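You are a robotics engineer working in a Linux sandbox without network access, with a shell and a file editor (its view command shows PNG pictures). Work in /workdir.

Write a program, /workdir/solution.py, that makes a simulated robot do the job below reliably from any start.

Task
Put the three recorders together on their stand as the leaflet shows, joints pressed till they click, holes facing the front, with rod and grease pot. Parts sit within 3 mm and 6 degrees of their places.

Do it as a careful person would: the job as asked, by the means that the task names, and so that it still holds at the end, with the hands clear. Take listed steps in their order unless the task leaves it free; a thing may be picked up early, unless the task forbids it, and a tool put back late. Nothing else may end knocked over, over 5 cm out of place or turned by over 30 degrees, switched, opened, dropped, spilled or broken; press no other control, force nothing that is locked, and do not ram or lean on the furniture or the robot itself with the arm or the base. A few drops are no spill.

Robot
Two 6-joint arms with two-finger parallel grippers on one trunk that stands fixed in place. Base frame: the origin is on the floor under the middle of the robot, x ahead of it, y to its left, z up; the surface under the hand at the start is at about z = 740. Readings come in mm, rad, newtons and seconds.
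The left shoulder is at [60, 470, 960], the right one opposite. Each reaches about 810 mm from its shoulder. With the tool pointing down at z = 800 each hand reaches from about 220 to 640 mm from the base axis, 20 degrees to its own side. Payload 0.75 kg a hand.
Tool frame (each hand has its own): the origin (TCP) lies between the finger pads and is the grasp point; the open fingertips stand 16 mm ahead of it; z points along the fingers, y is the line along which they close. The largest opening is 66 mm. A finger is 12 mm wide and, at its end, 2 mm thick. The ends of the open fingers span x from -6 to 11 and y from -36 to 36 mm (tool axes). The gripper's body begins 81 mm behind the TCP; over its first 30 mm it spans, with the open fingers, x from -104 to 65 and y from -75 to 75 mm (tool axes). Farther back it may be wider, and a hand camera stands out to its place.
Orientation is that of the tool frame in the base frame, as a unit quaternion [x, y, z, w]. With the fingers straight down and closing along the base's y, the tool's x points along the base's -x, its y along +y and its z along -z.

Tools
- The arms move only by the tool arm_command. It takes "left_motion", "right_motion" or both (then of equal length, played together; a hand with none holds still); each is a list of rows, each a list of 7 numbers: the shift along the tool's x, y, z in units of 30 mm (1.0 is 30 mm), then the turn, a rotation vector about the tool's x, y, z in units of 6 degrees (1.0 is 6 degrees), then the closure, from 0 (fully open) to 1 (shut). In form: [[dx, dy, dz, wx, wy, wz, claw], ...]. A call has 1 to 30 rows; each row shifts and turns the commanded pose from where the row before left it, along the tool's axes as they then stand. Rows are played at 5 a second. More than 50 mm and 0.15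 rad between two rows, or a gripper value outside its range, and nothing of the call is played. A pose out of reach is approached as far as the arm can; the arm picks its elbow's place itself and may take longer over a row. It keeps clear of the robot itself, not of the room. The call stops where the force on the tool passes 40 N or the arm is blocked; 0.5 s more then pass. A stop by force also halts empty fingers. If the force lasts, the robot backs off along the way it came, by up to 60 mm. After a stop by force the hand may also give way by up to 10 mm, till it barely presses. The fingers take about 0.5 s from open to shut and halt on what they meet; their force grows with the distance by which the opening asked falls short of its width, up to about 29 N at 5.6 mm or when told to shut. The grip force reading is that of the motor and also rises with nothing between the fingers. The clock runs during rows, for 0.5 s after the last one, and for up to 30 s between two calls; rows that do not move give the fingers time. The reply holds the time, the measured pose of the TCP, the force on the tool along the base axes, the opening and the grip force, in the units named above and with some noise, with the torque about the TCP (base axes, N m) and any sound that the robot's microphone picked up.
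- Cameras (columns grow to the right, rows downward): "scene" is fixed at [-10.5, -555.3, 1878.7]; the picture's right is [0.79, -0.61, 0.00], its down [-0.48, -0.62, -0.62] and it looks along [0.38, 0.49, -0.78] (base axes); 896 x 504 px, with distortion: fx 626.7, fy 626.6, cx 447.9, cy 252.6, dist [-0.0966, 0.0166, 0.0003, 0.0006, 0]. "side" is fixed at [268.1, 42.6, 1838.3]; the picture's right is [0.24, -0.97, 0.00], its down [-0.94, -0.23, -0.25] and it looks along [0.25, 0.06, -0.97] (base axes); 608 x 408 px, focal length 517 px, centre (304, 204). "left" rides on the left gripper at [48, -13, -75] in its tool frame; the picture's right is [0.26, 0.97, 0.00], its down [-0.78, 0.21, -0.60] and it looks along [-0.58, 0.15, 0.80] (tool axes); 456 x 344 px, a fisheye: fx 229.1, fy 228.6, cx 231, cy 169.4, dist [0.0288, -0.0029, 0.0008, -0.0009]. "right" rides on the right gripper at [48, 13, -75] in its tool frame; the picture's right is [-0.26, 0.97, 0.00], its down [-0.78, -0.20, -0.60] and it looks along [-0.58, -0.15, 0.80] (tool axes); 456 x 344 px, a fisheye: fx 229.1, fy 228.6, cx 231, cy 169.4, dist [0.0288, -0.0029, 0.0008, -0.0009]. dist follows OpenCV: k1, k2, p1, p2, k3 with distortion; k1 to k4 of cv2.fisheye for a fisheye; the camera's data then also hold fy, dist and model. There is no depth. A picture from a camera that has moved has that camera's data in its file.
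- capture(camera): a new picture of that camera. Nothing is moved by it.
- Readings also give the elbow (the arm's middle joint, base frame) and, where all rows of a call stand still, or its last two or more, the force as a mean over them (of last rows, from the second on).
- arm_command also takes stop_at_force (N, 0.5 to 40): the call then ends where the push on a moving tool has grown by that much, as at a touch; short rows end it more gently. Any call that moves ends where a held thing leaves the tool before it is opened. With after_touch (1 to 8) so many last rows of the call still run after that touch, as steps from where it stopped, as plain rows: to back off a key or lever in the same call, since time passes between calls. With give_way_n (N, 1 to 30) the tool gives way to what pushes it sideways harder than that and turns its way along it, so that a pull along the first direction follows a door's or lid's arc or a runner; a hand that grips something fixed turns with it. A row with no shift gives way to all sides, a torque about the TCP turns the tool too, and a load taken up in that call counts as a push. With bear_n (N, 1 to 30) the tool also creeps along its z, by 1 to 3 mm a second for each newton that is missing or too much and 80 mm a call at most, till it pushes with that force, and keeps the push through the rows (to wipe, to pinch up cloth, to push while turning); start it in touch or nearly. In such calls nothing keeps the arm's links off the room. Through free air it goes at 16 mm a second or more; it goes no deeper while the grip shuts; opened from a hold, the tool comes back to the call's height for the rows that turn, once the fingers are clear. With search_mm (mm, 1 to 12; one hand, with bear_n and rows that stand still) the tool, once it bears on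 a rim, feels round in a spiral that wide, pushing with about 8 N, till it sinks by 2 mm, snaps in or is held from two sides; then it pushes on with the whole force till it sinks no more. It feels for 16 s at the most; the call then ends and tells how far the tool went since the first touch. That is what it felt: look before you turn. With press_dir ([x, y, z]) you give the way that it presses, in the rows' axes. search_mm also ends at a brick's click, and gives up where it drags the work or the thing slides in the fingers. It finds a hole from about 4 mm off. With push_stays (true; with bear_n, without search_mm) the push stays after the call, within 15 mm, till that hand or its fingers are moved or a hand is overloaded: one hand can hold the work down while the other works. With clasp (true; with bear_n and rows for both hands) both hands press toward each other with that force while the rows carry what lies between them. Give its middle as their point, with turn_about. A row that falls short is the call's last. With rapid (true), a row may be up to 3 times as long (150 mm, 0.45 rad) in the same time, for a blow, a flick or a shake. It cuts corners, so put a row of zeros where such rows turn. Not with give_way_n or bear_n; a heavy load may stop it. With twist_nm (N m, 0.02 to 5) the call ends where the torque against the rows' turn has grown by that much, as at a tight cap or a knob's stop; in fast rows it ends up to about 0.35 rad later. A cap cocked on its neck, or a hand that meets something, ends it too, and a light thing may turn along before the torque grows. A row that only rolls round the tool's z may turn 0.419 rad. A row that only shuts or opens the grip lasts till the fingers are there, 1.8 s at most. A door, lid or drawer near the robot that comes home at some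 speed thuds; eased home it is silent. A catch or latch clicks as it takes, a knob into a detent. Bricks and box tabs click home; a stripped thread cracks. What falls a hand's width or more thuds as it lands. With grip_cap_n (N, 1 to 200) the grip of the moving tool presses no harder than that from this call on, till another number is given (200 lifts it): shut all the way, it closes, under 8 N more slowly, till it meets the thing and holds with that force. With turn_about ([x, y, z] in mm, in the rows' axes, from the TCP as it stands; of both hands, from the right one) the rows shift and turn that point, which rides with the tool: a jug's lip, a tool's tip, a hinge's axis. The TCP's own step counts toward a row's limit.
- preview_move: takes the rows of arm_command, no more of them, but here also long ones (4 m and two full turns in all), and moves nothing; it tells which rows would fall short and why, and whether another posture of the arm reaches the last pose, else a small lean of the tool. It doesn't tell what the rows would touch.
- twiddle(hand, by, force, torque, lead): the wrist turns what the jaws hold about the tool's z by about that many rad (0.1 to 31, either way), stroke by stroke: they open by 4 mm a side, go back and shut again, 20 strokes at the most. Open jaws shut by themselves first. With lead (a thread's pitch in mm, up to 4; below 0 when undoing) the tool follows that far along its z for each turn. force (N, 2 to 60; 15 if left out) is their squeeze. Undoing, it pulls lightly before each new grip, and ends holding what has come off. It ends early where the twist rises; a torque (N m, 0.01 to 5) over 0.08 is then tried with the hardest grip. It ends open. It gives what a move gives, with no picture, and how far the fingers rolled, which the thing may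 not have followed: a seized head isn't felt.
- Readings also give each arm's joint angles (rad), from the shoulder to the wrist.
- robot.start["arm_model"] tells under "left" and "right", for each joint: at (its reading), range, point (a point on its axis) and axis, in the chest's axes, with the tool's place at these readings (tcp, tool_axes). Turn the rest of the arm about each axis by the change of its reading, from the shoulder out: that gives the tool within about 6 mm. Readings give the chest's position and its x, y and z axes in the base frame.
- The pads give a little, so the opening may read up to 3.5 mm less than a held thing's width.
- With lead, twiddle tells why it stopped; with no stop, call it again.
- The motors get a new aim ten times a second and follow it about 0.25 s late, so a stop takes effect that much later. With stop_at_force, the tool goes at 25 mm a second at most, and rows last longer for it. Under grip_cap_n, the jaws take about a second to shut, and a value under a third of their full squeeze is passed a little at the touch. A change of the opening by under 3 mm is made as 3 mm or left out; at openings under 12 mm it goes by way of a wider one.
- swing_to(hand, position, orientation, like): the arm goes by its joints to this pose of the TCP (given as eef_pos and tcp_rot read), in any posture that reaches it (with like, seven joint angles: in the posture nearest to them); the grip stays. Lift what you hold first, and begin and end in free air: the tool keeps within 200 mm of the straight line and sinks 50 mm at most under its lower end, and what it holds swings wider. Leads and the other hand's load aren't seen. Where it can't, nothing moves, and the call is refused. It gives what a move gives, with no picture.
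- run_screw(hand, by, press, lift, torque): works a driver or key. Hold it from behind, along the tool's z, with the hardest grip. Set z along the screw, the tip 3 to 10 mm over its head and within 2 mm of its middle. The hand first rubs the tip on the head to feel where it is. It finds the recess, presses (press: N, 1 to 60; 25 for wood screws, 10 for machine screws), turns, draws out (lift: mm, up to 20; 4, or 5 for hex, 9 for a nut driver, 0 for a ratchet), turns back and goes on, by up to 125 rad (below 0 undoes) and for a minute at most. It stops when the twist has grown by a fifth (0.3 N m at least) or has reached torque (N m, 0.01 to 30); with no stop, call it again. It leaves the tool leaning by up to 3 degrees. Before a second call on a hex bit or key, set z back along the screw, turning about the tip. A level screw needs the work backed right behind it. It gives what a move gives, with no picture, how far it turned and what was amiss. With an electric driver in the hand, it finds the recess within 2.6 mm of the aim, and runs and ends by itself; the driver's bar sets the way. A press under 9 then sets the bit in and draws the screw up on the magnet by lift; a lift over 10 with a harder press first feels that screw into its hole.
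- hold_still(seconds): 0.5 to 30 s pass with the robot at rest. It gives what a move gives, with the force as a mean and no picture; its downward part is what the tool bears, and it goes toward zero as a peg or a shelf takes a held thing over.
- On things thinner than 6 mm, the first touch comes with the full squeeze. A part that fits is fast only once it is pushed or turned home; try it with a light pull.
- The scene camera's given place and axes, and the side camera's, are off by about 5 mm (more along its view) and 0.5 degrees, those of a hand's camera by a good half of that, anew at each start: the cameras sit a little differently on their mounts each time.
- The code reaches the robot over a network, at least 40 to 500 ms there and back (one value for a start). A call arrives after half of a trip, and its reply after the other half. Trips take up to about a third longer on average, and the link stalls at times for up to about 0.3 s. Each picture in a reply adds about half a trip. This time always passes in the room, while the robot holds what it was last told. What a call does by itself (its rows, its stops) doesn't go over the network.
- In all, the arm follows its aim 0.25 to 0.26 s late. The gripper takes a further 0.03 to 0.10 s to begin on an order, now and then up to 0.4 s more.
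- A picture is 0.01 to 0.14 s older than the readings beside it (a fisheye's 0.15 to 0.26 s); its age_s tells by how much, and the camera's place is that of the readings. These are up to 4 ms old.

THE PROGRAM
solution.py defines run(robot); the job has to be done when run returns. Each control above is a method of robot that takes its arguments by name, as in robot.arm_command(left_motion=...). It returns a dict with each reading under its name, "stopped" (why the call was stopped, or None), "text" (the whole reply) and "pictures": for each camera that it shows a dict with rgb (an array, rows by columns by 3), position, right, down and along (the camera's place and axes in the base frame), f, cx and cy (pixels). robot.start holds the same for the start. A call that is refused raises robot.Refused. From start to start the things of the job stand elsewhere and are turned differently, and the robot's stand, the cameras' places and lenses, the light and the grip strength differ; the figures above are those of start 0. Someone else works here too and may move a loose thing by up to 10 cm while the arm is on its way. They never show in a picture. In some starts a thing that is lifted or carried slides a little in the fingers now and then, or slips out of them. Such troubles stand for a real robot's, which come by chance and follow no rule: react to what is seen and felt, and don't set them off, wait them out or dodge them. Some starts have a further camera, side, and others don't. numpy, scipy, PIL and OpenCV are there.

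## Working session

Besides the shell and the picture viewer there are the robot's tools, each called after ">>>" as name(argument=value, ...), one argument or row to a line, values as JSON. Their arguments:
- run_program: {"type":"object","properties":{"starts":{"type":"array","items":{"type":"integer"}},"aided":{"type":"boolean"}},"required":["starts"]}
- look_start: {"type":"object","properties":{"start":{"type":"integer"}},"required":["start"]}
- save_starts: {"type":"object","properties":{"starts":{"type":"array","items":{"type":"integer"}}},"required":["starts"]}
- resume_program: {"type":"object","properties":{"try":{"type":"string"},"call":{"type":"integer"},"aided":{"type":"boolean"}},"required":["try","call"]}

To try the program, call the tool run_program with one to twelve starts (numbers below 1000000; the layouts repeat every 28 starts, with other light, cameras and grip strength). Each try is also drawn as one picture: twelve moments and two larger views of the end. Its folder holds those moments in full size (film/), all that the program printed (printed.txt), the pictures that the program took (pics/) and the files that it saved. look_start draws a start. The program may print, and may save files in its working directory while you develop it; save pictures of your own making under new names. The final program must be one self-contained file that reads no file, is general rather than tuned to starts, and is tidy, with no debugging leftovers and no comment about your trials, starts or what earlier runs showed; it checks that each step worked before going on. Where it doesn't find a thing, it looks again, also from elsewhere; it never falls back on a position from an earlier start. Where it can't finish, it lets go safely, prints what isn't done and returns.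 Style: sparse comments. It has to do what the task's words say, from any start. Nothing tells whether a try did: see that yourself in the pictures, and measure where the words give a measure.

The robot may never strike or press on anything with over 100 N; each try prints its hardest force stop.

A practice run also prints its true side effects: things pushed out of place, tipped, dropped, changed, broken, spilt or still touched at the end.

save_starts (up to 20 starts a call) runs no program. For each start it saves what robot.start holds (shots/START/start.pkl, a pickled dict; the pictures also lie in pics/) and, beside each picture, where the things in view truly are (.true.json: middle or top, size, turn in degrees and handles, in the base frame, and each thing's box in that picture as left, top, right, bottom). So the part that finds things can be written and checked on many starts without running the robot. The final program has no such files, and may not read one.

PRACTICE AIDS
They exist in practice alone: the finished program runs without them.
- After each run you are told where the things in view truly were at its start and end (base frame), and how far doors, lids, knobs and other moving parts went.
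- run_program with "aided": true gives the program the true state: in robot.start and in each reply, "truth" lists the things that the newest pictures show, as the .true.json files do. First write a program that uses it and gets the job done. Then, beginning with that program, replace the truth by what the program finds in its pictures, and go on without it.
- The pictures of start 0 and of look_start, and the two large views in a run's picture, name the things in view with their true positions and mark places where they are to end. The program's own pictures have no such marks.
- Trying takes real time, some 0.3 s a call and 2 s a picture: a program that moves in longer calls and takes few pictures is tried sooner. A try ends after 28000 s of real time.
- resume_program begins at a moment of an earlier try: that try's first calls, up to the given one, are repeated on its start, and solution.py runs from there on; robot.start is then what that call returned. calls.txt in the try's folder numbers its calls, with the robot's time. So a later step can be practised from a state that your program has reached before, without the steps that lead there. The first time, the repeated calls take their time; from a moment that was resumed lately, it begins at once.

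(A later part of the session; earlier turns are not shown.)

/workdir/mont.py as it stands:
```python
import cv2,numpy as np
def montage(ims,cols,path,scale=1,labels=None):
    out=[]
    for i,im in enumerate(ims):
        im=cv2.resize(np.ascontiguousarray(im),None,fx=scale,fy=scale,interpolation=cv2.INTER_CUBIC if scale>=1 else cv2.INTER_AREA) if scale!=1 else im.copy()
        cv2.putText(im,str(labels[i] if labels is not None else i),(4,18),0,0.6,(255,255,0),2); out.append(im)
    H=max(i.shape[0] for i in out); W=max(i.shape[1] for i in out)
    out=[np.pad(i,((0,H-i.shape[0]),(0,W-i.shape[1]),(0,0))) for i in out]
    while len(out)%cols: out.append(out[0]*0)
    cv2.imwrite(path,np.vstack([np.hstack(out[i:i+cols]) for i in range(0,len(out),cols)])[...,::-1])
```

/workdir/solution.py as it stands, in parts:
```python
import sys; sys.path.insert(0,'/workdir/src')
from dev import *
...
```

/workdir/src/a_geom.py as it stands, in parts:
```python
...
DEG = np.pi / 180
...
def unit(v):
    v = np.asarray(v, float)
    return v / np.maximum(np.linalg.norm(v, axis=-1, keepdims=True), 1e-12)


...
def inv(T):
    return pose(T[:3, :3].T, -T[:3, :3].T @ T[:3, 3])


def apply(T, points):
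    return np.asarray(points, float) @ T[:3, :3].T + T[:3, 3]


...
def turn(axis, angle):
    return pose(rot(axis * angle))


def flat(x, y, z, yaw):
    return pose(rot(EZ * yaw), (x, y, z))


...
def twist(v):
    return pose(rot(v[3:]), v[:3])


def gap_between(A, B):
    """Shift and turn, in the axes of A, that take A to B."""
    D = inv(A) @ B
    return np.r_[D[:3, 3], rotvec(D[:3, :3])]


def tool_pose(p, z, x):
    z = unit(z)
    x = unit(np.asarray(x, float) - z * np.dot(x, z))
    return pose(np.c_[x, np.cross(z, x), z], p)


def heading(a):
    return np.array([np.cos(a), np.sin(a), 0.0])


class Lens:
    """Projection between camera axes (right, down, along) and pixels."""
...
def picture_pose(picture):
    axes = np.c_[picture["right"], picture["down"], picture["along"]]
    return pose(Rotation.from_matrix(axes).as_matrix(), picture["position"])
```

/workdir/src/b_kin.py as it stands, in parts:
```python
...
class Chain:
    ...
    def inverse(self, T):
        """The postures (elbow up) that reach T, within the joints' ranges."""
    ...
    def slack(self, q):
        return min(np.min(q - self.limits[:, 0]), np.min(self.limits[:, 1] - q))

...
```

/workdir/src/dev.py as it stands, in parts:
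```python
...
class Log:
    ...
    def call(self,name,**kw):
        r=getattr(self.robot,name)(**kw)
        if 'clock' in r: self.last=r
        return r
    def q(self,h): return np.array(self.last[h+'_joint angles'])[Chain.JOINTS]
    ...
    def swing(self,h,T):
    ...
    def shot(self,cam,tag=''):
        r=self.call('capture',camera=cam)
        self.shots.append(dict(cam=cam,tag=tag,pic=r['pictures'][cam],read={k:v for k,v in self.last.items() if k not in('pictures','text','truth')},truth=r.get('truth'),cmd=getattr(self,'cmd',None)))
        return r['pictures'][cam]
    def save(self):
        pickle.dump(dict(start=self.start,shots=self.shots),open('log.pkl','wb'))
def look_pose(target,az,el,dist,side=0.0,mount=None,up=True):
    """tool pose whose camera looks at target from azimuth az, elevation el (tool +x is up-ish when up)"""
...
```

View /workdir/v/a.png

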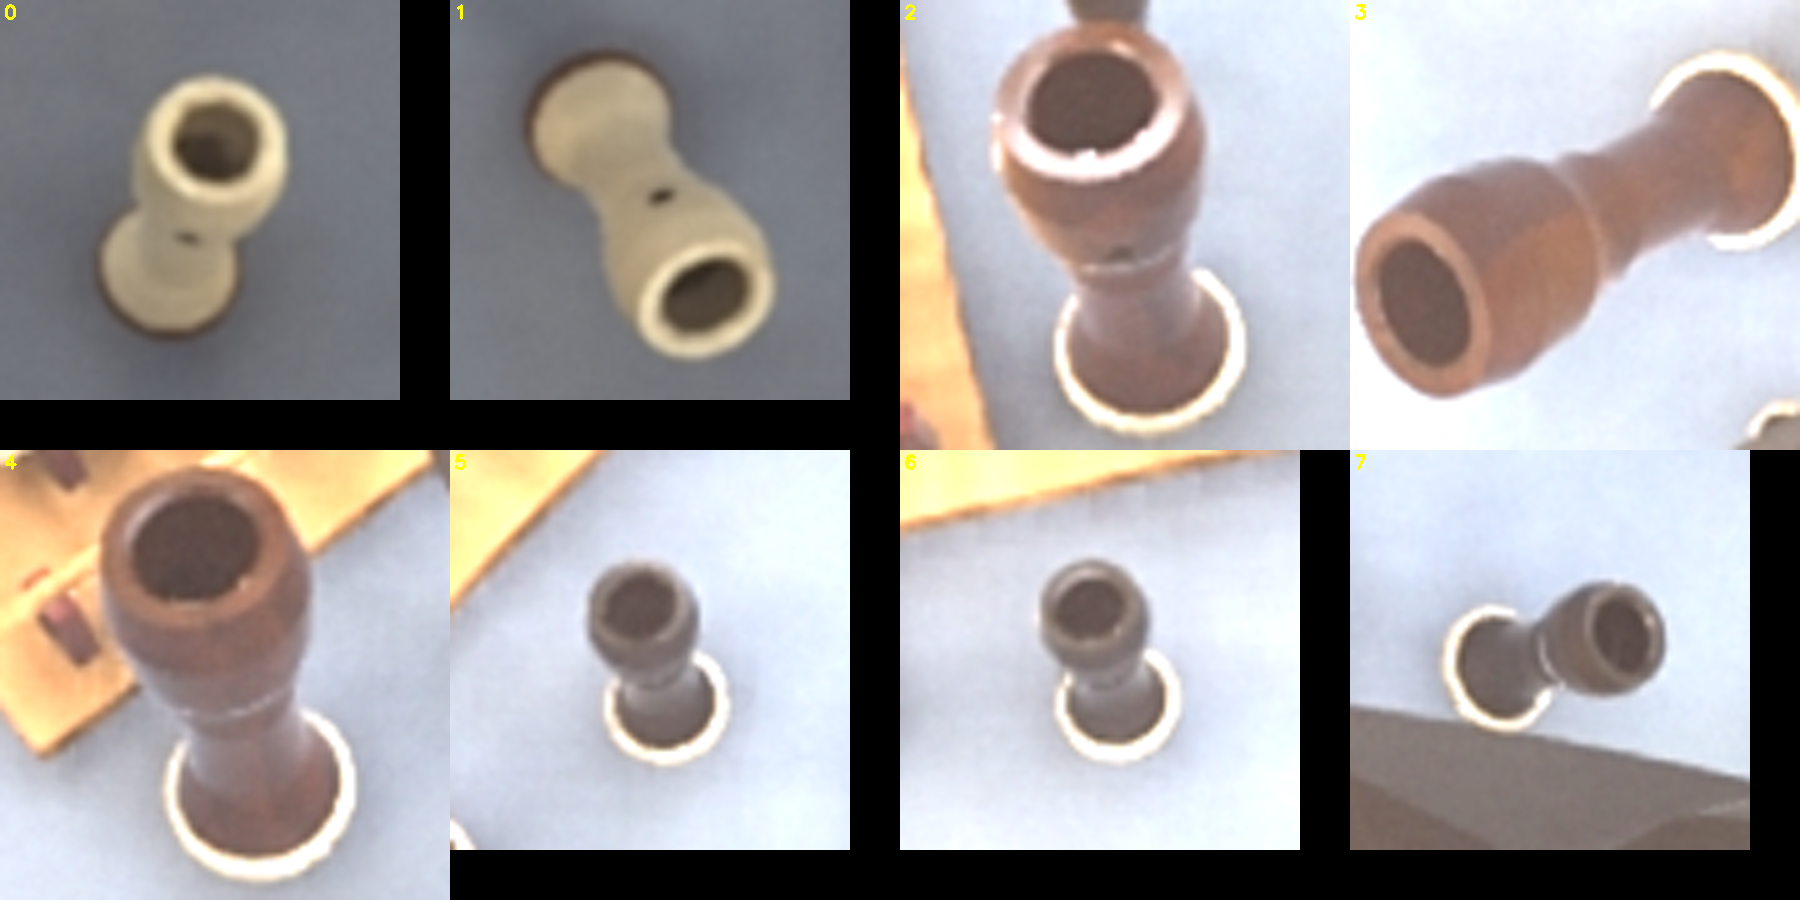

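```bash
cd /workdir; cat > src/c_solid.py <<'E'
from b_kin import *
from scipy.spatial import ConvexHull

# ---------------------------------------------------------------- solids

COLOURS = {
    "other": (120, 115, 105), "table": (105, 115, 135), "stand": (102, 64, 55), "oak": (168, 120, 72),
    "peg": (150, 103, 62), "brass": (150, 112, 50), "cork": (180, 128, 78), "cream": (205, 195, 160),
    "brown": (82, 58, 52), "black": (60, 56, 54), "felt": (76, 48, 48), "red": (185, 72, 62),
    "lid": (65, 95, 150), "pot": (150, 140, 120), "dark": (42, 35, 33), "finger": (62, 55, 55),
    "robot": (66, 60, 60),
}
PAINT = {name: i for i, name in enumerate(COLOURS)}
TABLE_Z = 740.0


def slabs(normals, offsets, o, d):
    """Distance along the rays to a convex solid, inf where they miss."""
    slope = d @ normals.T
    t = -(normals @ o + offsets) / np.where(np.abs(slope) < 1e-9, 1e-9, slope)
    near = np.where(slope < 0, t, -np.inf).max(1)
    far = np.where(slope < 0, np.inf, t).min(1)
    return np.where((near <= far) & (far > 0), np.maximum(near, 0), np.inf)


class Hull:
    """A convex solid of one colour."""

    def __init__(self, corners, colour):
        self.corners = np.array(corners, float)
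        self.paint = PAINT[colour]
        hull = ConvexHull(self.corners)
        planes = hull.equations
        self.planes = planes[np.unique(planes.round(4), axis=0, return_index=True)[1]]
        self.edges = [(*self.corners[np.delete(hull.simplices[i], k)], planes[i, :3], planes[j, :3])
                      for i in range(len(planes)) for k, j in enumerate(hull.neighbors[i])
                      if j > i and planes[i, :3] @ planes[j, :3] < 0.9999]

    def hit(self, o, d):
        return slabs(self.planes[:, :3], self.planes[:, 3], o, d), np.full(len(d), self.paint)

    def outline(self, eye, pitch):
        points, tangents = [np.zeros((0, 3))], [np.zeros((0, 3))]
        for a, b, n1, n2 in self.edges:
            if (n1 @ (eye - a) > 0) != (n2 @ (eye - a) > 0):
                n = int(np.linalg.norm(b - a) / (pitch * np.linalg.norm(eye - (a + b) / 2)) + 0.5)
                points.append(a + np.outer((np.arange(n) + 0.5) / max(n, 1), b - a))
                tangents.append(np.tile(unit(b - a), (n, 1)))
        return np.concatenate(points), np.concatenate(tangents)


def box(xs, ys, zs, colour):
    return Hull([(x, y, z) for x in xs for y in ys for z in zs], colour)


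class Lathe:
    """A solid of revolution about z. Rows are (z, radius, colour up to the next row), from the bottom up the outside."""

    def __init__(self, rows, at=(0, 0, 0)):
        self.at = np.array(at, float)
        self.z = np.array([row[0] for row in rows], float) + 1e-3 * np.arange(len(rows))
        self.r = np.array([row[1] for row in rows], float)
        self.paint = np.array([PAINT[row[2]] for row in rows[:-1]])
        self.dz, self.dr = np.diff(self.z), np.diff(self.r)
        self.slope = self.dr / self.dz
        self.low, self.high = np.minimum(self.z[:-1], self.z[1:]), np.maximum(self.z[:-1], self.z[1:])
        r = self.r.max()
        self.bounds = -np.array([r, r, self.z.max(), r, r, -self.z.min()])
        self.corners = self.at + [(x, y, z) for x in (-r, r) for y in (-r, r) for z in (self.z.min(), self.z.max())]

    def hit(self, o, d):
        o = o - self.at
        depth = slabs(np.r_[np.eye(3), -np.eye(3)], self.bounds, o, d)
        paint = np.zeros(len(d), int)
        near = np.flatnonzero(np.isfinite(depth))
        if len(near):
            d = d[near]
            r0 = self.r[:-1] + self.slope * (o[2] - self.z[:-1])
            rise = d[:, 2:] * self.slope
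            a = d[:, :1] ** 2 + d[:, 1:2] ** 2 - rise ** 2
            b = d[:, :2] @ o[:2, None] - rise * r0
            square = b * b - a * (o[:2] @ o[:2] - r0 ** 2)
            root = np.sqrt(np.maximum(square, 0))
            t = (-b - np.sign(self.dz) * root) / np.where(a == 0, 1e-12, a)
            z = o[2] + t * d[:, 2:]
            t = np.where((square > 0) & (t > 0) & (z >= self.low) & (z <= self.high), t, np.inf)
            depth[near], paint[near] = t.min(1), self.paint[t.argmin(1)]
        return depth, paint

    def outline(self, eye, pitch):
        eye = eye - self.at
        away, towards = max(np.hypot(eye[0], eye[1]), 1e-6), np.arctan2(eye[1], eye[0])
        step = pitch * np.hypot(away, eye[2] - self.z.mean())
        offset = -self.dr * (eye[2] - self.z[:-1]) - self.dz * self.r[:-1]
        count = np.ceil(2 * np.pi * self.r[1:-1] / step).astype(int)
        i = np.repeat(np.arange(1, len(self.r) - 1), count)
        a = 2 * np.pi * (np.arange(len(i)) - np.repeat(np.cumsum(count) - count, count)) / count[i - 1]
        below, above = (self.dz[k] * away * np.cos(a) + offset[k] > 0 for k in (i - 1, i))
        keep = (below != above) | (below & (self.paint[i - 1] != self.paint[i]))
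        i, a = i[keep], a[keep] + towards
        points = [np.c_[self.r[i] * np.cos(a), self.r[i] * np.sin(a), self.z[i]]]
        tangents = [np.c_[-np.sin(a), np.cos(a), 0 * a]]
        c = -offset / (self.dz * away)
        count = np.where((np.abs(c) < 1) & (self.dz > 0.3), np.hypot(self.dz, self.dr) / step + 0.7, 0).astype(int)
        i = np.repeat(np.arange(len(c)), count)
        u = (np.arange(len(i)) - np.repeat(np.cumsum(count) - count, count) + 0.5) / count[i]
        r, z = self.r[i] + u * self.dr[i], self.z[i] + u * self.dz[i]
        for side in (1, -1):
            a = towards + side * np.arccos(c[i])
            points.append(np.c_[r * np.cos(a), r * np.sin(a), z])
            tangents.append(unit(np.c_[self.dr[i] * np.cos(a), self.dr[i] * np.sin(a), self.dz[i]]))
        return np.concatenate(points) + self.at, np.concatenate(tangents)


def cast(scene, eye, rays):
    """Depth, paint and index in scene of what each ray meets. scene lists (solids, pose)."""
    depth = np.where(rays[:, 2] < -0.02, (TABLE_Z - eye[2]) / np.minimum(rays[:, 2], -0.02), 1e5)
    x, y = (eye[:2] + depth[:, None] * rays[:, :2]).T
    paint = np.where((x > 270) & (x < 740) & (np.abs(y - 100) < 620) & (depth < 1e5), PAINT["table"], PAINT["other"])
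    owner = np.full(len(rays), -1)
    for k, (solids, T) in enumerate(scene):
        o, d = (eye - T[:3, 3]) @ T[:3, :3], rays @ T[:3, :3]
        for solid in solids:
            centre = solid.corners.mean(0)
            along = d @ (centre - o)
            reach = ((solid.corners - centre) ** 2).sum(1).max()
            near = np.flatnonzero((centre - o) @ (centre - o) - np.maximum(along, 0) ** 2 < reach)
            if len(near):
                t, colour = solid.hit(o, d[near])
                first = t < depth[near]
                near = near[first]
                depth[near], paint[near], owner[near] = t[first], colour[first], k
    return depth, paint, owner


# ---------------------------------------------------------------- pictures and edges

def tones(rgb):
    """Brightness and two colour axes, in which shading matters little."""
    r, g, b = np.moveaxis(np.log(np.asarray(rgb, np.float32) + 20), -1, 0)
    return np.stack([(r + g + b) / 3, 1.3 * (r - b), 1.3 * (2 * g - r - b)], -1)


TONES = tones(list(COLOURS.values()))
ACROSS = np.arange(-3.5, 4)


def sample(image, pixels):
    pixels = np.asarray(pixels, np.float32)
    grid = pixels.reshape(len(pixels), -1, 2)
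    found = cv2.remap(image, grid[..., 0], grid[..., 1], cv2.INTER_LINEAR, borderMode=cv2.BORDER_REPLICATE)
    return found.reshape(pixels.shape[:-1] + image.shape[2:])


class View:
    """One picture, prepared for fitting."""

    def __init__(self, camera, picture):
        self.camera = camera
        self.rgb = np.asarray(picture["rgb"])
        self.lens = Lens(picture)
        self.read = picture_pose(picture)
        self.tones = tones(self.rgb)

    def project(self, C, points):
        return self.lens.project((points - C[:3, 3]) @ C[:3, :3])

    def rays(self, C, pixels):
        return self.lens.rays(pixels) @ C[:3, :3].T

    def inside(self, pixels, margin=5):
        ok = np.all((pixels > margin) & (pixels < self.lens.size - 1 - margin), -1)
        if self.lens.fisheye:
            ok &= np.linalg.norm(pixels - self.lens.c, axis=-1) < 0.52 * self.lens.size[0] - margin
        return ok


class Edges:
    """Points on the visible outlines of a scene, each with the tones expected across it."""

    def __init__(self, view, C, scene, wanted, spacing=5.0):
        eye = C[:3, 3]
        parts = [(np.zeros((0, 3)), np.zeros((0, 3)), np.zeros(0, int))]
        for k in wanted:
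            solids, T = scene[k]
            for solid in solids:
                p, t = solid.outline((eye - T[:3, 3]) @ T[:3, :3], spacing / view.lens.f[0])
                parts.append((apply(T, p), t @ T[:3, :3].T, np.full(len(p), k)))
        points, tangents, owner = (np.concatenate(c) for c in zip(*parts))
        pixels = view.project(C, points)
        keep = view.inside(pixels) & ((points - eye) @ C[:3, 2] > 10)
        points, tangents, owner, pixels = points[keep], tangents[keep], owner[keep], pixels[keep]
        along = unit(view.project(C, points + 0.1 * tangents) - pixels)
        normals = np.c_[-along[:, 1], along[:, 0]]
        ray = unit(points - eye)
        side = view.rays(C, pixels + normals) - ray
        rays = unit(ray[:, None] + ACROSS[:, None] * side[:, None]).reshape(-1, 3)
        depth, paint, met = (a.reshape(-1, len(ACROSS)) for a in cast(scene, eye, rays))
        far = np.linalg.norm(points - eye, axis=1)
        nearest = depth[:, 3:5].min(1)
        keep = (met[:, 3:5] == owner[:, None]).any(1) & (np.abs(nearest - far) < 3 + 0.03 * far)
        keep &= (paint[:, 3] != paint[:, 4]) & (paint != PAINT["robot"]).all(1)
        keep &= ((met == owner[:, None]) | (depth > far[:, None] * 0.9 - 5)).all(1)
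        self.points, self.pixels, self.normals = points[keep], pixels[keep], normals[keep]
        self.owner, self.paint = owner[keep], paint[keep]

    def __len__(self):
        return len(self.points)

    def expected(self, view):
        """Tones across each edge; where the background is not modelled they come from the picture."""
        wanted = TONES[self.paint]
        beyond = sample(view.tones, self.pixels[:, None] + 4.5 * np.sign(ACROSS)[:, None] * self.normals[:, None])
        return np.where((self.paint == PAINT["other"])[..., None], beyond, wanted)

    def match(self, view, reach):
        """For shifts of -reach to reach pixels along the normals: strength and likeness of the edge found there."""
        steps = np.diff(self.expected(view), axis=1)
        blur = np.exp(-0.5 * (np.arange(-4, 5)[:, None] - np.arange(-3, 4)) ** 2 / 0.8) * np.exp(-np.arange(-3, 4) ** 2 / 12)
        template = blur @ steps
        size = np.sqrt((template ** 2).sum((1, 2)))
        template /= np.maximum(size, 1e-6)[:, None, None]
        along = self.normals[:, ::-1] * (1, -1)
        line = self.pixels[:, None] + np.arange(-reach - 4.5, reach + 5)[:, None] * self.normals[:, None]
        profile = sum(sample(view.tones, line + k * along[:, None]) for k in (-1.2, 0, 1.2)) / 3
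        windows = np.lib.stride_tricks.sliding_window_view(np.diff(profile, axis=1), 9, axis=1)
        strength = np.einsum("nsck,nkc->ns", windows, template)
        energy = np.einsum("nsck,k->ns", windows ** 2, np.array([0.2, 0.5, 0.8, 1, 1, 1, 0.8, 0.5, 0.2]))
        floor = 0.03 + 0.06 * size[:, None]
        return strength, strength / np.sqrt(energy + floor ** 2) * (size > 0.2)[:, None]

    def peaks(self, view, reach):
        """Shifts of the edges found along the normals, and how like the expected edge each is."""
        strength, likeness = self.match(view, reach + 1)
        a, b, c = strength[:, :-2], strength[:, 1:-1], strength[:, 2:]
        is_peak = (b > a) & (b >= c) & (b > 0)
        shifts = np.arange(-reach, reach + 1) + np.where(is_peak, 0.5 * (a - c) / np.minimum(a - 2 * b + c, -1e-9), 0)
        return shifts, np.where(is_peak, np.clip((likeness[:, 1:-1] - 0.45) / 0.35, 0, 1), 0)

    def motion(self, view, C):
        """Pixel motion of each point per unit of its own motion in the room (n x 2 x 3)."""
        return np.stack([(view.project(C, self.points + 0.05 * e) - self.pixels) / 0.05 for e in np.eye(3)], -1)
E
cat > off.py <<'E'
import sys; sys.path.insert(0,'/workdir/src')
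from c_solid import *
import pickle
from mont import montage
np.set_printoptions(precision=2,suppress=True,linewidth=170)
def overlay(view,C,scene,scale=2,spacing=2,gain=1.0):
    E=Edges(view,C,scene,range(len(scene)),spacing)
    im=cv2.resize(np.clip(view.rgb*gain,0,255).astype(np.uint8),None,fx=scale,fy=scale,interpolation=cv2.INTER_CUBIC)
    for p in (E.pixels+0.5)*scale-0.5:
        im[int(round(p[1])),int(round(p[0]))]=(0,255,0)
    return im
def fitcam(view,C,scene,wanted,sig=(12,8,5,3,2,1.2,0.8),prior=(15,0.1)):
    C0=C.copy()
    for s in sig:
        E=Edges(view,C,scene,wanted,4)
        if len(E)<10: return C,None
        sh,w=E.peaks(view,int(2.5*s)+2)
        g=np.einsum('ni,nij->nj',E.normals,E.motion(view,C))@C[:3,:3]
        P=(E.points-C[:3,3])@C[:3,:3]
        J=-np.c_[g,np.cross(P,g)]
        x=np.zeros(6); W=np.diag(1/np.repeat(prior,3)**2); x0=gap_between(C0,C)
        for it in range(4):
            r=sh-(J@x)[:,None]; k=w*np.exp(-0.5*(r/s)**2); tot=k.sum(1)
            m=(k*sh).sum(1)/(tot+1e-9); wt=tot/(tot+0.1)/max(s/2,0.5)**2/4
            H=J.T@(J*wt[:,None])+W
            x=np.linalg.solve(H,J.T@(wt*m)-W@x0)
        C=C@twist(x)
    res=m-J@x; good=tot>0.3
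    return C,dict(n=len(E),good=good.mean(),rms=np.sqrt(np.mean(res[good]**2)) if good.any() else 9,cov=np.linalg.inv(H),E=E,res=res,ok=good)
def rectify(view,C,T,xs,ys,res=4,axes=(0,1),at=0):
    u=np.arange(xs[0],xs[1],1/res); v=np.arange(ys[1],ys[0],-1/res)
    P=np.full((len(v),len(u),3),float(at)); P[...,axes[0]]=u[None]; P[...,axes[1]]=v[:,None]
    px=view.project(C,apply(T,P)).astype(np.float32)
    im=cv2.remap(view.rgb,px[...,0],px[...,1],cv2.INTER_CUBIC)
    return im
def grid(im,xs,ys,res,step=10):
    im=im.copy()
    for x in np.arange(np.ceil(xs[0]/step)*step,xs[1],step):
        i=int((x-xs[0])*res); im[::6,i]=(0,255,0); cv2.putText(im,'%d'%x,(i-8,im.shape[0]-3),0,0.35,(255,255,255),1)
    for y in np.arange(np.ceil(ys[0]/step)*step,ys[1],step):
        i=min(int((ys[1]-y)*res),im.shape[0]-1); im[i,::6]=(0,255,0); cv2.putText(im,'%d'%y,(2,i+4),0,0.35,(255,255,255),1)
    return im
E
cat > t.py <<'E'
from off import *
D=pickle.load(open('runs/005_start0/log.pkl','rb')); L=D['shots']
stand=[box((-125,125),(-55,55),(0,26),'stand')]
short=[box((-97.5,97.5),(-65,65),(0,8),'oak')]
lng=[box((-106.5,106.5),(-110,110),(0,8),'oak')]
scene=[(stand,flat(470,157,740,-101*DEG)),(short,flat(538,408,740,-85*DEG)),(lng,flat(533,-121,740,-89*DEG))]
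ims=[]
for i in (4,9,13,26,36,25):
    v=View(L[i]['cam'],L[i]['pic']); 
    im=overlay(v,v.read,scene,1,1); ims.append(im)
    C,info=fitcam(v,v.read,scene,range(3),sig=(16,12,12,8,5,3,2,1.2,0.8))
    ims.append(overlay(v,C,scene,1,1)); g=gap_between(v.read,C)
    print(i,g[:3],g[3:]/DEG,info['n'],info['good'],info['rms'])
montage(ims,4,'v/a.png')
E
time python3 t.py
```

```text
4 [-16.56  -7.16 -21.19] [ 1.66  3.02 -4.36] 301 0.6245847176079734 0.38273014013857504
9 [ 42.09  -5.02 -12.57] [ 2.25 -7.84 -2.47] 278 0.4064748201438849 0.5687504259753628
13 [-27.89  -1.64  -9.41] [ 1.87  6.19 -3.8 ] 261 0.6168582375478927 0.42041161536343963
26 [ 0.04 -3.3  -2.46] [-0.99 -0.8  -1.15] 277 0.48014440433212996 0.2517167321580232
36 [-14.99 -11.83  -8.15] [-1.93  1.75 -1.27] 222 0.3783783783783784 0.49002644167128045
25 [-5.43 -4.01 -0.03] [-2.2   0.57 -1.44] 240 0.5166666666666667 0.3960997412850938
real	0m0.881s
user	0m0.866s
sys	0m0.122s
```

View /workdir/v/a.png

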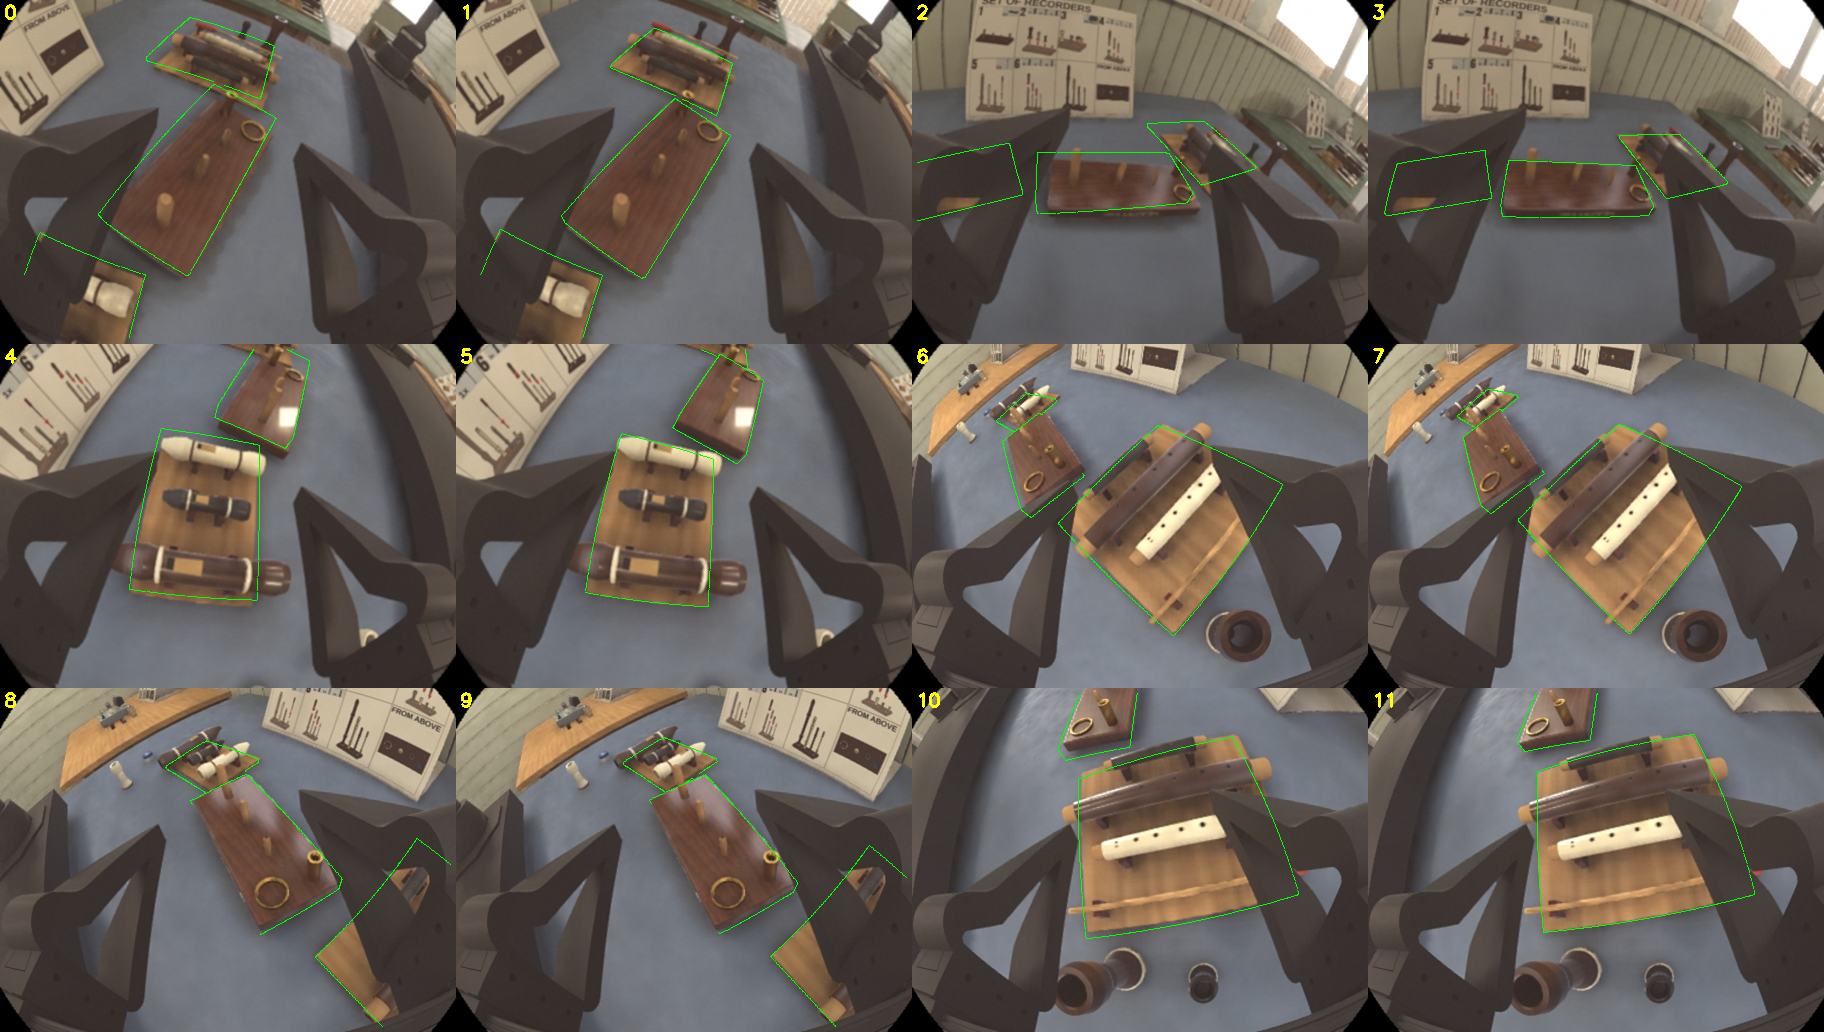

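```bash
cd /workdir; python3 - <<'E'
import re
s=open('src/c_solid.py').read()
s=s.replace('''        rays = unit(ray[:, None] + ACROSS[:, None] * side[:, None]).reshape(-1, 3)
        depth, paint, met = (a.reshape(-1, len(ACROSS)) for a in cast(scene, eye, rays))
        far = np.linalg.norm(points - eye, axis=1)
        nearest = depth[:, 3:5].min(1)
        keep = (met[:, 3:5] == owner[:, None]).any(1) & (np.abs(nearest - far) < 3 + 0.03 * far)
''','''        rays = unit(ray[:, None] + np.r_[ACROSS, 0][:, None] * side[:, None]).reshape(-1, 3)
        depth, paint, met = (a.reshape(-1, len(ACROSS) + 1) for a in cast(scene, eye, rays))
        far = np.linalg.norm(points - eye, axis=1)
        keep = (met[:, 3:5] == owner[:, None]).any(1) & (depth[:, -1] > far - 0.7)
        depth, paint, met = depth[:, :-1], paint[:, :-1], met[:, :-1]
''')
open('src/c_solid.py','w').write(s)
E
cat > t.py <<'E'
from off import *
D=pickle.load(open('runs/005_start0/log.pkl','rb')); L=D['shots']
stand=[box((-125,125),(-55,55),(0,26),'stand')]
short=[box((-97.5,97.5),(-65,65),(0,6),'oak')]
lng=[box((-106.5,106.5),(-110,110),(0,6),'oak')]
scene=[(stand,flat(470,157,740,-101*DEG)),(short,flat(538,408,740,-85*DEG)),(lng,flat(533,-121,740,-89*DEG))]
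def cam(i):
    v=View(L[i]['cam'],L[i]['pic']); C,info=fitcam(v,v.read,scene,range(3),sig=(16,12,12,8,5,3,2,1.2,0.8),prior=(4,0.1))
    g=gap_between(v.read,C); print(i,g[:3],g[3:]/DEG,info['n'],info['good'],info['rms']); return v,C
ims=[]
for i,k,xs,ys,at in ((13,1,(-100,100),(-100,100),32),(11,1,(-100,100),(-100,100),32),(23,2,(-115,115),(-120,120),32),(27,2,(-115,115),(-120,120),32),(5,0,(-130,130),(-60,60),26),(8,0,(-130,130),(-60,60),26)):
    v,C=cam(i); r=3.6
    ims.append(grid(rectify(v,C,scene[k][1],xs,ys,r,at=at),xs,ys,r,20))
montage(ims[:4],2,'v/a.png'); 
for i in (9,):
    v,C=cam(i); xs,ys=(-130,130),(-10,100)
    ims.append(grid(rectify(v,C,scene[0][1],xs,ys,r,axes=(0,2),at=10),xs,ys,r,20))
    v,C=cam(37);ims.append(grid(rectify(v,C,scene[0][1],xs,ys,r,axes=(0,2),at=10),xs,ys,r,20))
montage(ims[4:],2,'v/b.png')
E
time python3 t.py
```

```text
13 [-17.29   2.48  -8.84] [ 2.74  3.94 -2.83] 259 0.6023166023166023 0.5077384487516923
11 [ -4.33 -17.11  -4.56] [-1.59  3.45 -3.36] 323 0.42724458204334365 0.34991900111984536
23 [-5.97  3.72 -0.25] [1.24 2.42 0.26] 290 0.4793103448275862 0.5269888809353498
27 [-1.67  0.36 -1.71] [-0.24 -0.33 -1.72] 311 0.45980707395498394 0.3388173182996916
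5 [-10.45   6.41 -15.67] [ 3.07  3.28 -2.01] 294 0.6258503401360545 0.5730891291465907
8 [-7.57 20.06 -6.53] [ 5.14  3.85 -0.76] 320 0.528125 0.5656926155492923
9 [ 12.96  -4.67 -12.61] [ 2.15 -4.33 -2.94] 281 0.33451957295373663 0.6396807700627029
37 [-17.76  -1.83 -11.4 ] [-1.31  1.83 -1.82] 241 0.3278008298755187 0.5856386720800864
real	0m1.100s
user	0m1.162s
sys	0m0.175s
```

View /workdir/v/a.png

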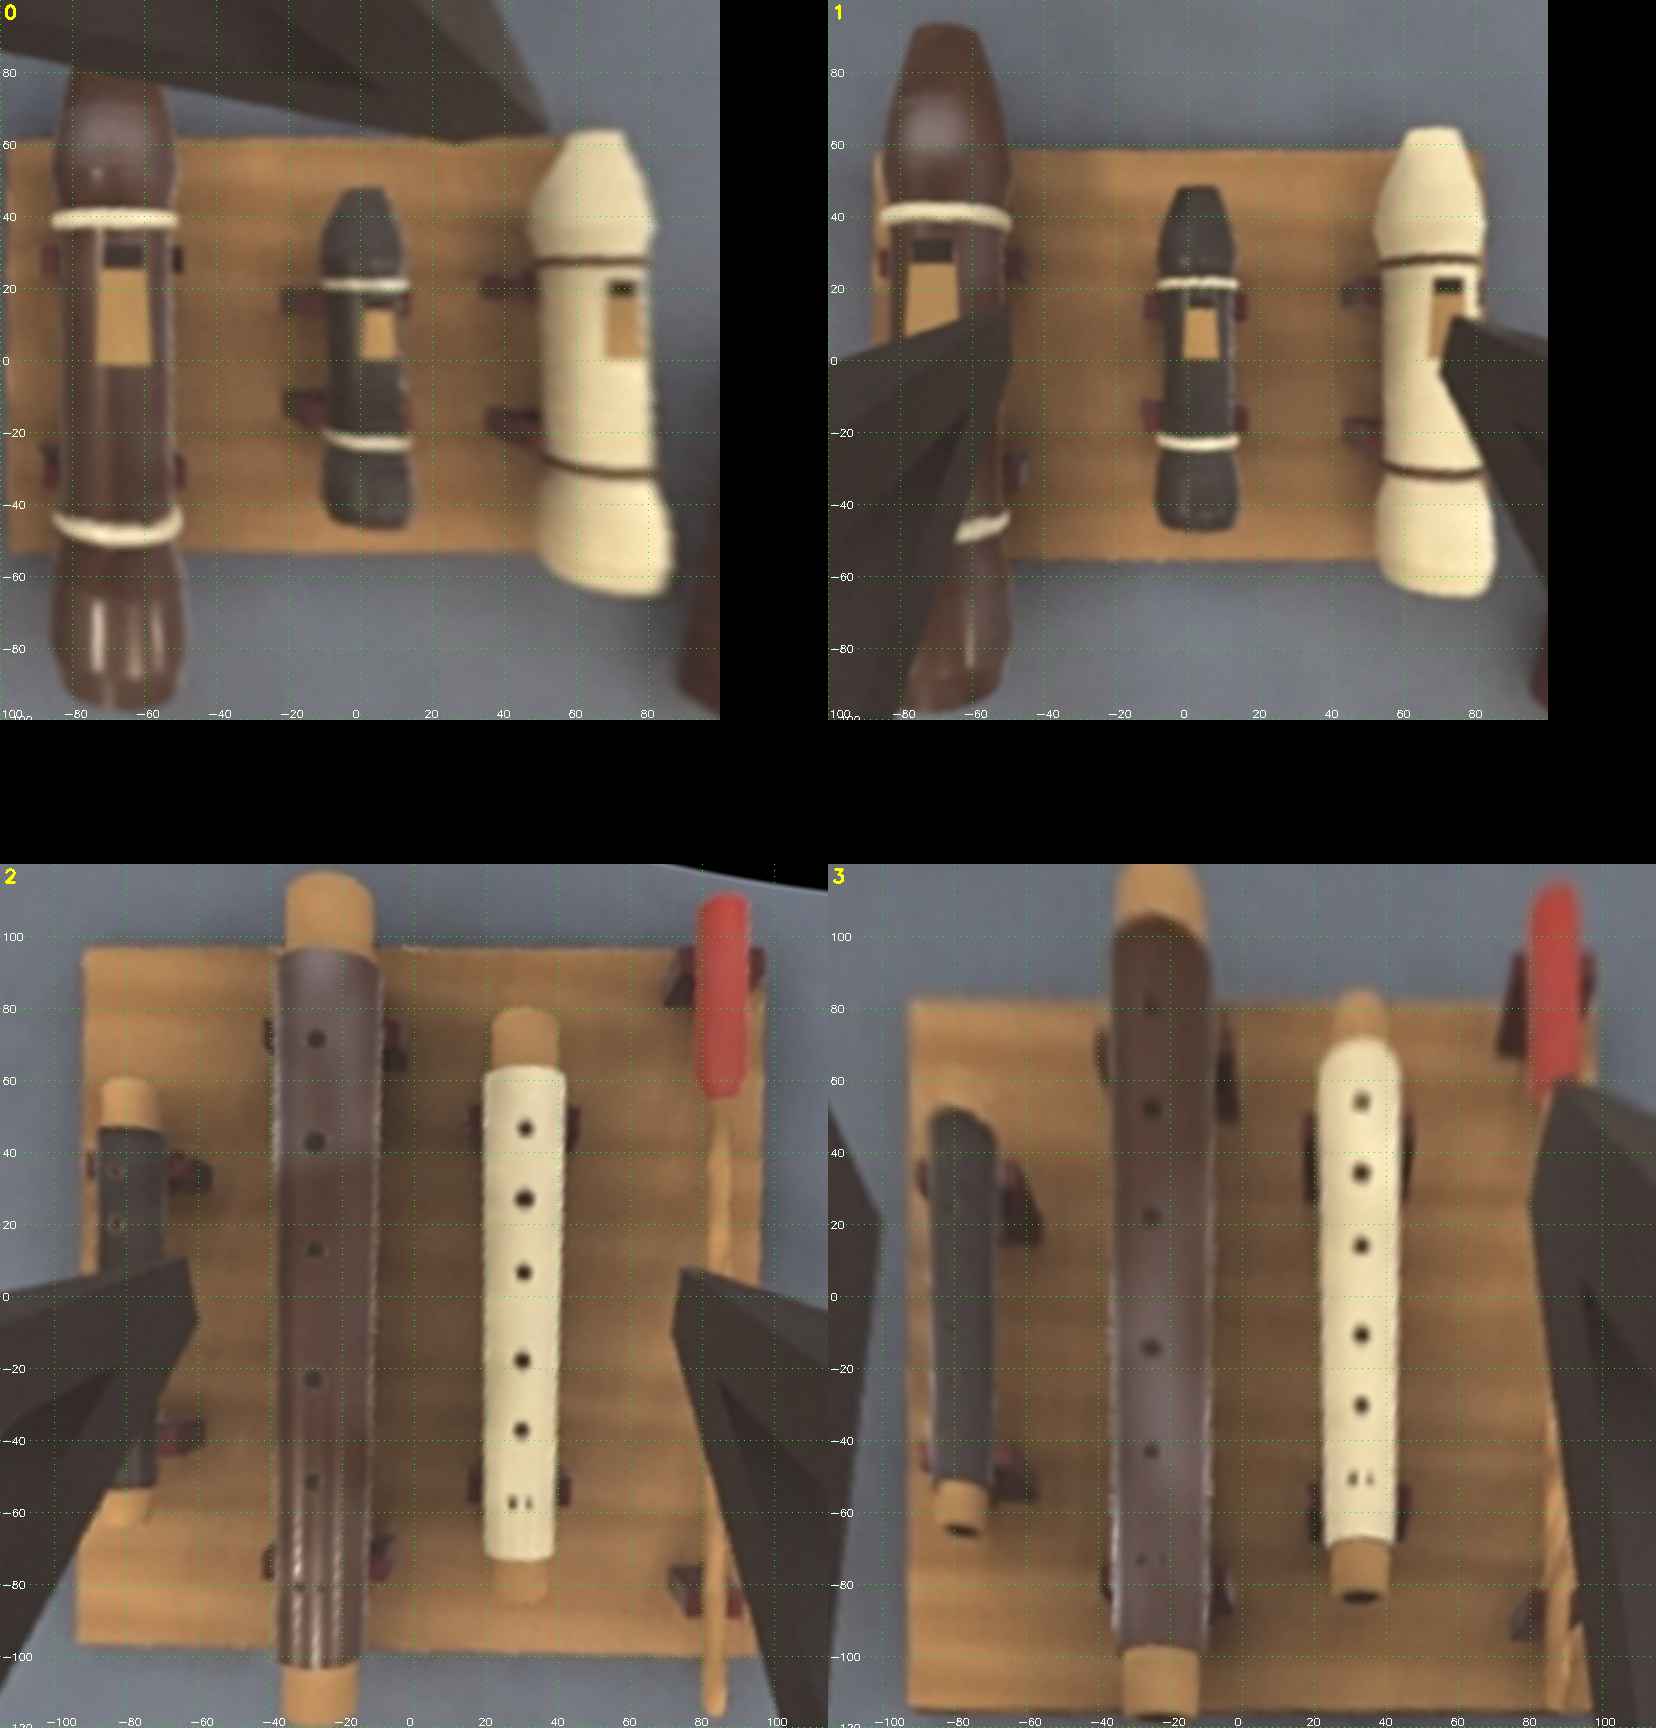

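View /workdir/v/b.png

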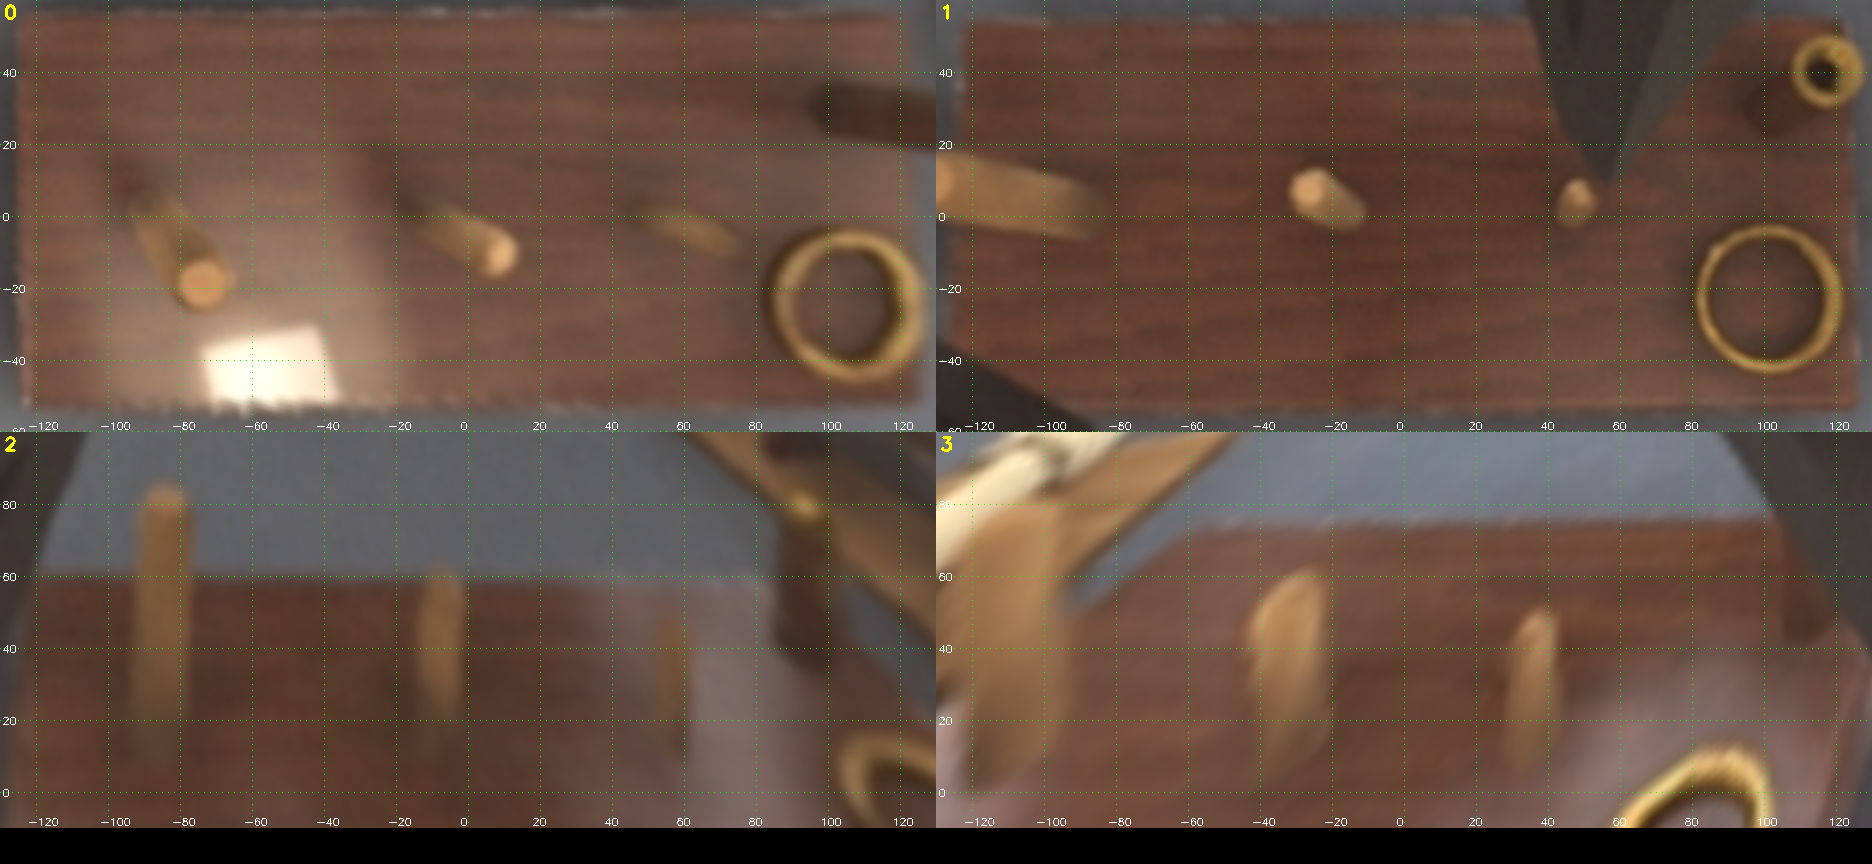

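```bash
cd /workdir; cat > solution.py <<'E'
import sys; sys.path.insert(0,'/workdir/src')
from dev import *
import time
BODY=[(0,36,16),(0,-36,16),(-104,75,-81),(-104,-75,-81),(65,75,-81),(65,-75,-81),(-104,0,-150),(60,0,-200)]
def run(robot):
    t0=time.time()
    L=Log(robot)
    rng=np.random.default_rng(int(robot.start['left_eef_pos'][0]*10))
    tr={t['name']:np.array(t['centre']) for t in robot.start['truth']}
    down=lambda p,a=0: tool_pose(p,-EZ,-heading(a))
    park={'left':down((150,180,1080),-1.2),'right':down((150,-180,1080),1.2)}
    for h in HANDS: L.swing(h,park[h])
    L.shot('scene','clear'); L.shot('side','clear')
    for h,s,names in (('left',1,['recorder stand','black head joint']),('right',-1,['recorder stand','cream middle joint','cream middle joint'])):
        L.swing(h,look_pose((500,100+s*600,740),np.pi,85*DEG,210))
        for c in (0,0.25,0.5,0.7,0.85,1,0):
            L.call('arm_command',**{h+'_motion':[[0,0,0,0,0,0,c]]*4}); L.shot(h,'finger')
        L.swing(h,down((380,s*350,1050)))
        poses=[]
        while len(poses)<36:
            T=look_pose(tr[rng.choice(names)]+rng.normal(size=3)*(30,40,0),rng.uniform(-np.pi,np.pi),rng.uniform(25,89)*DEG,rng.uniform(170,330),up=rng.random()<0.7)
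            T=T@turn(EZ,rng.normal()*0.5)
            P=apply(T,BODY)
            if P[:,2].min()<885 or P[:,0].max()>680: continue
            qs=[q for q in L.chain[h].inverse(T) if L.chain[h].slack(q)>0.15 and abs(q[3])<1.8 and abs(q[4])>0.2]
            if qs: poses.append((T,qs[0]))
        while poses:
            i=int(np.argmin([np.abs(q-L.q(h)).sum() for T,q in poses])); T,q=poses.pop(i)
            if L.swing(h,T):
                L.call('hold_still',seconds=0.5); L.shot(h,'random')
        L.swing(h,down((350,s*300,1080))); L.swing(h,park[h])
    L.save(); print('real time',time.time()-t0)
E
```

```text
(no output)
```

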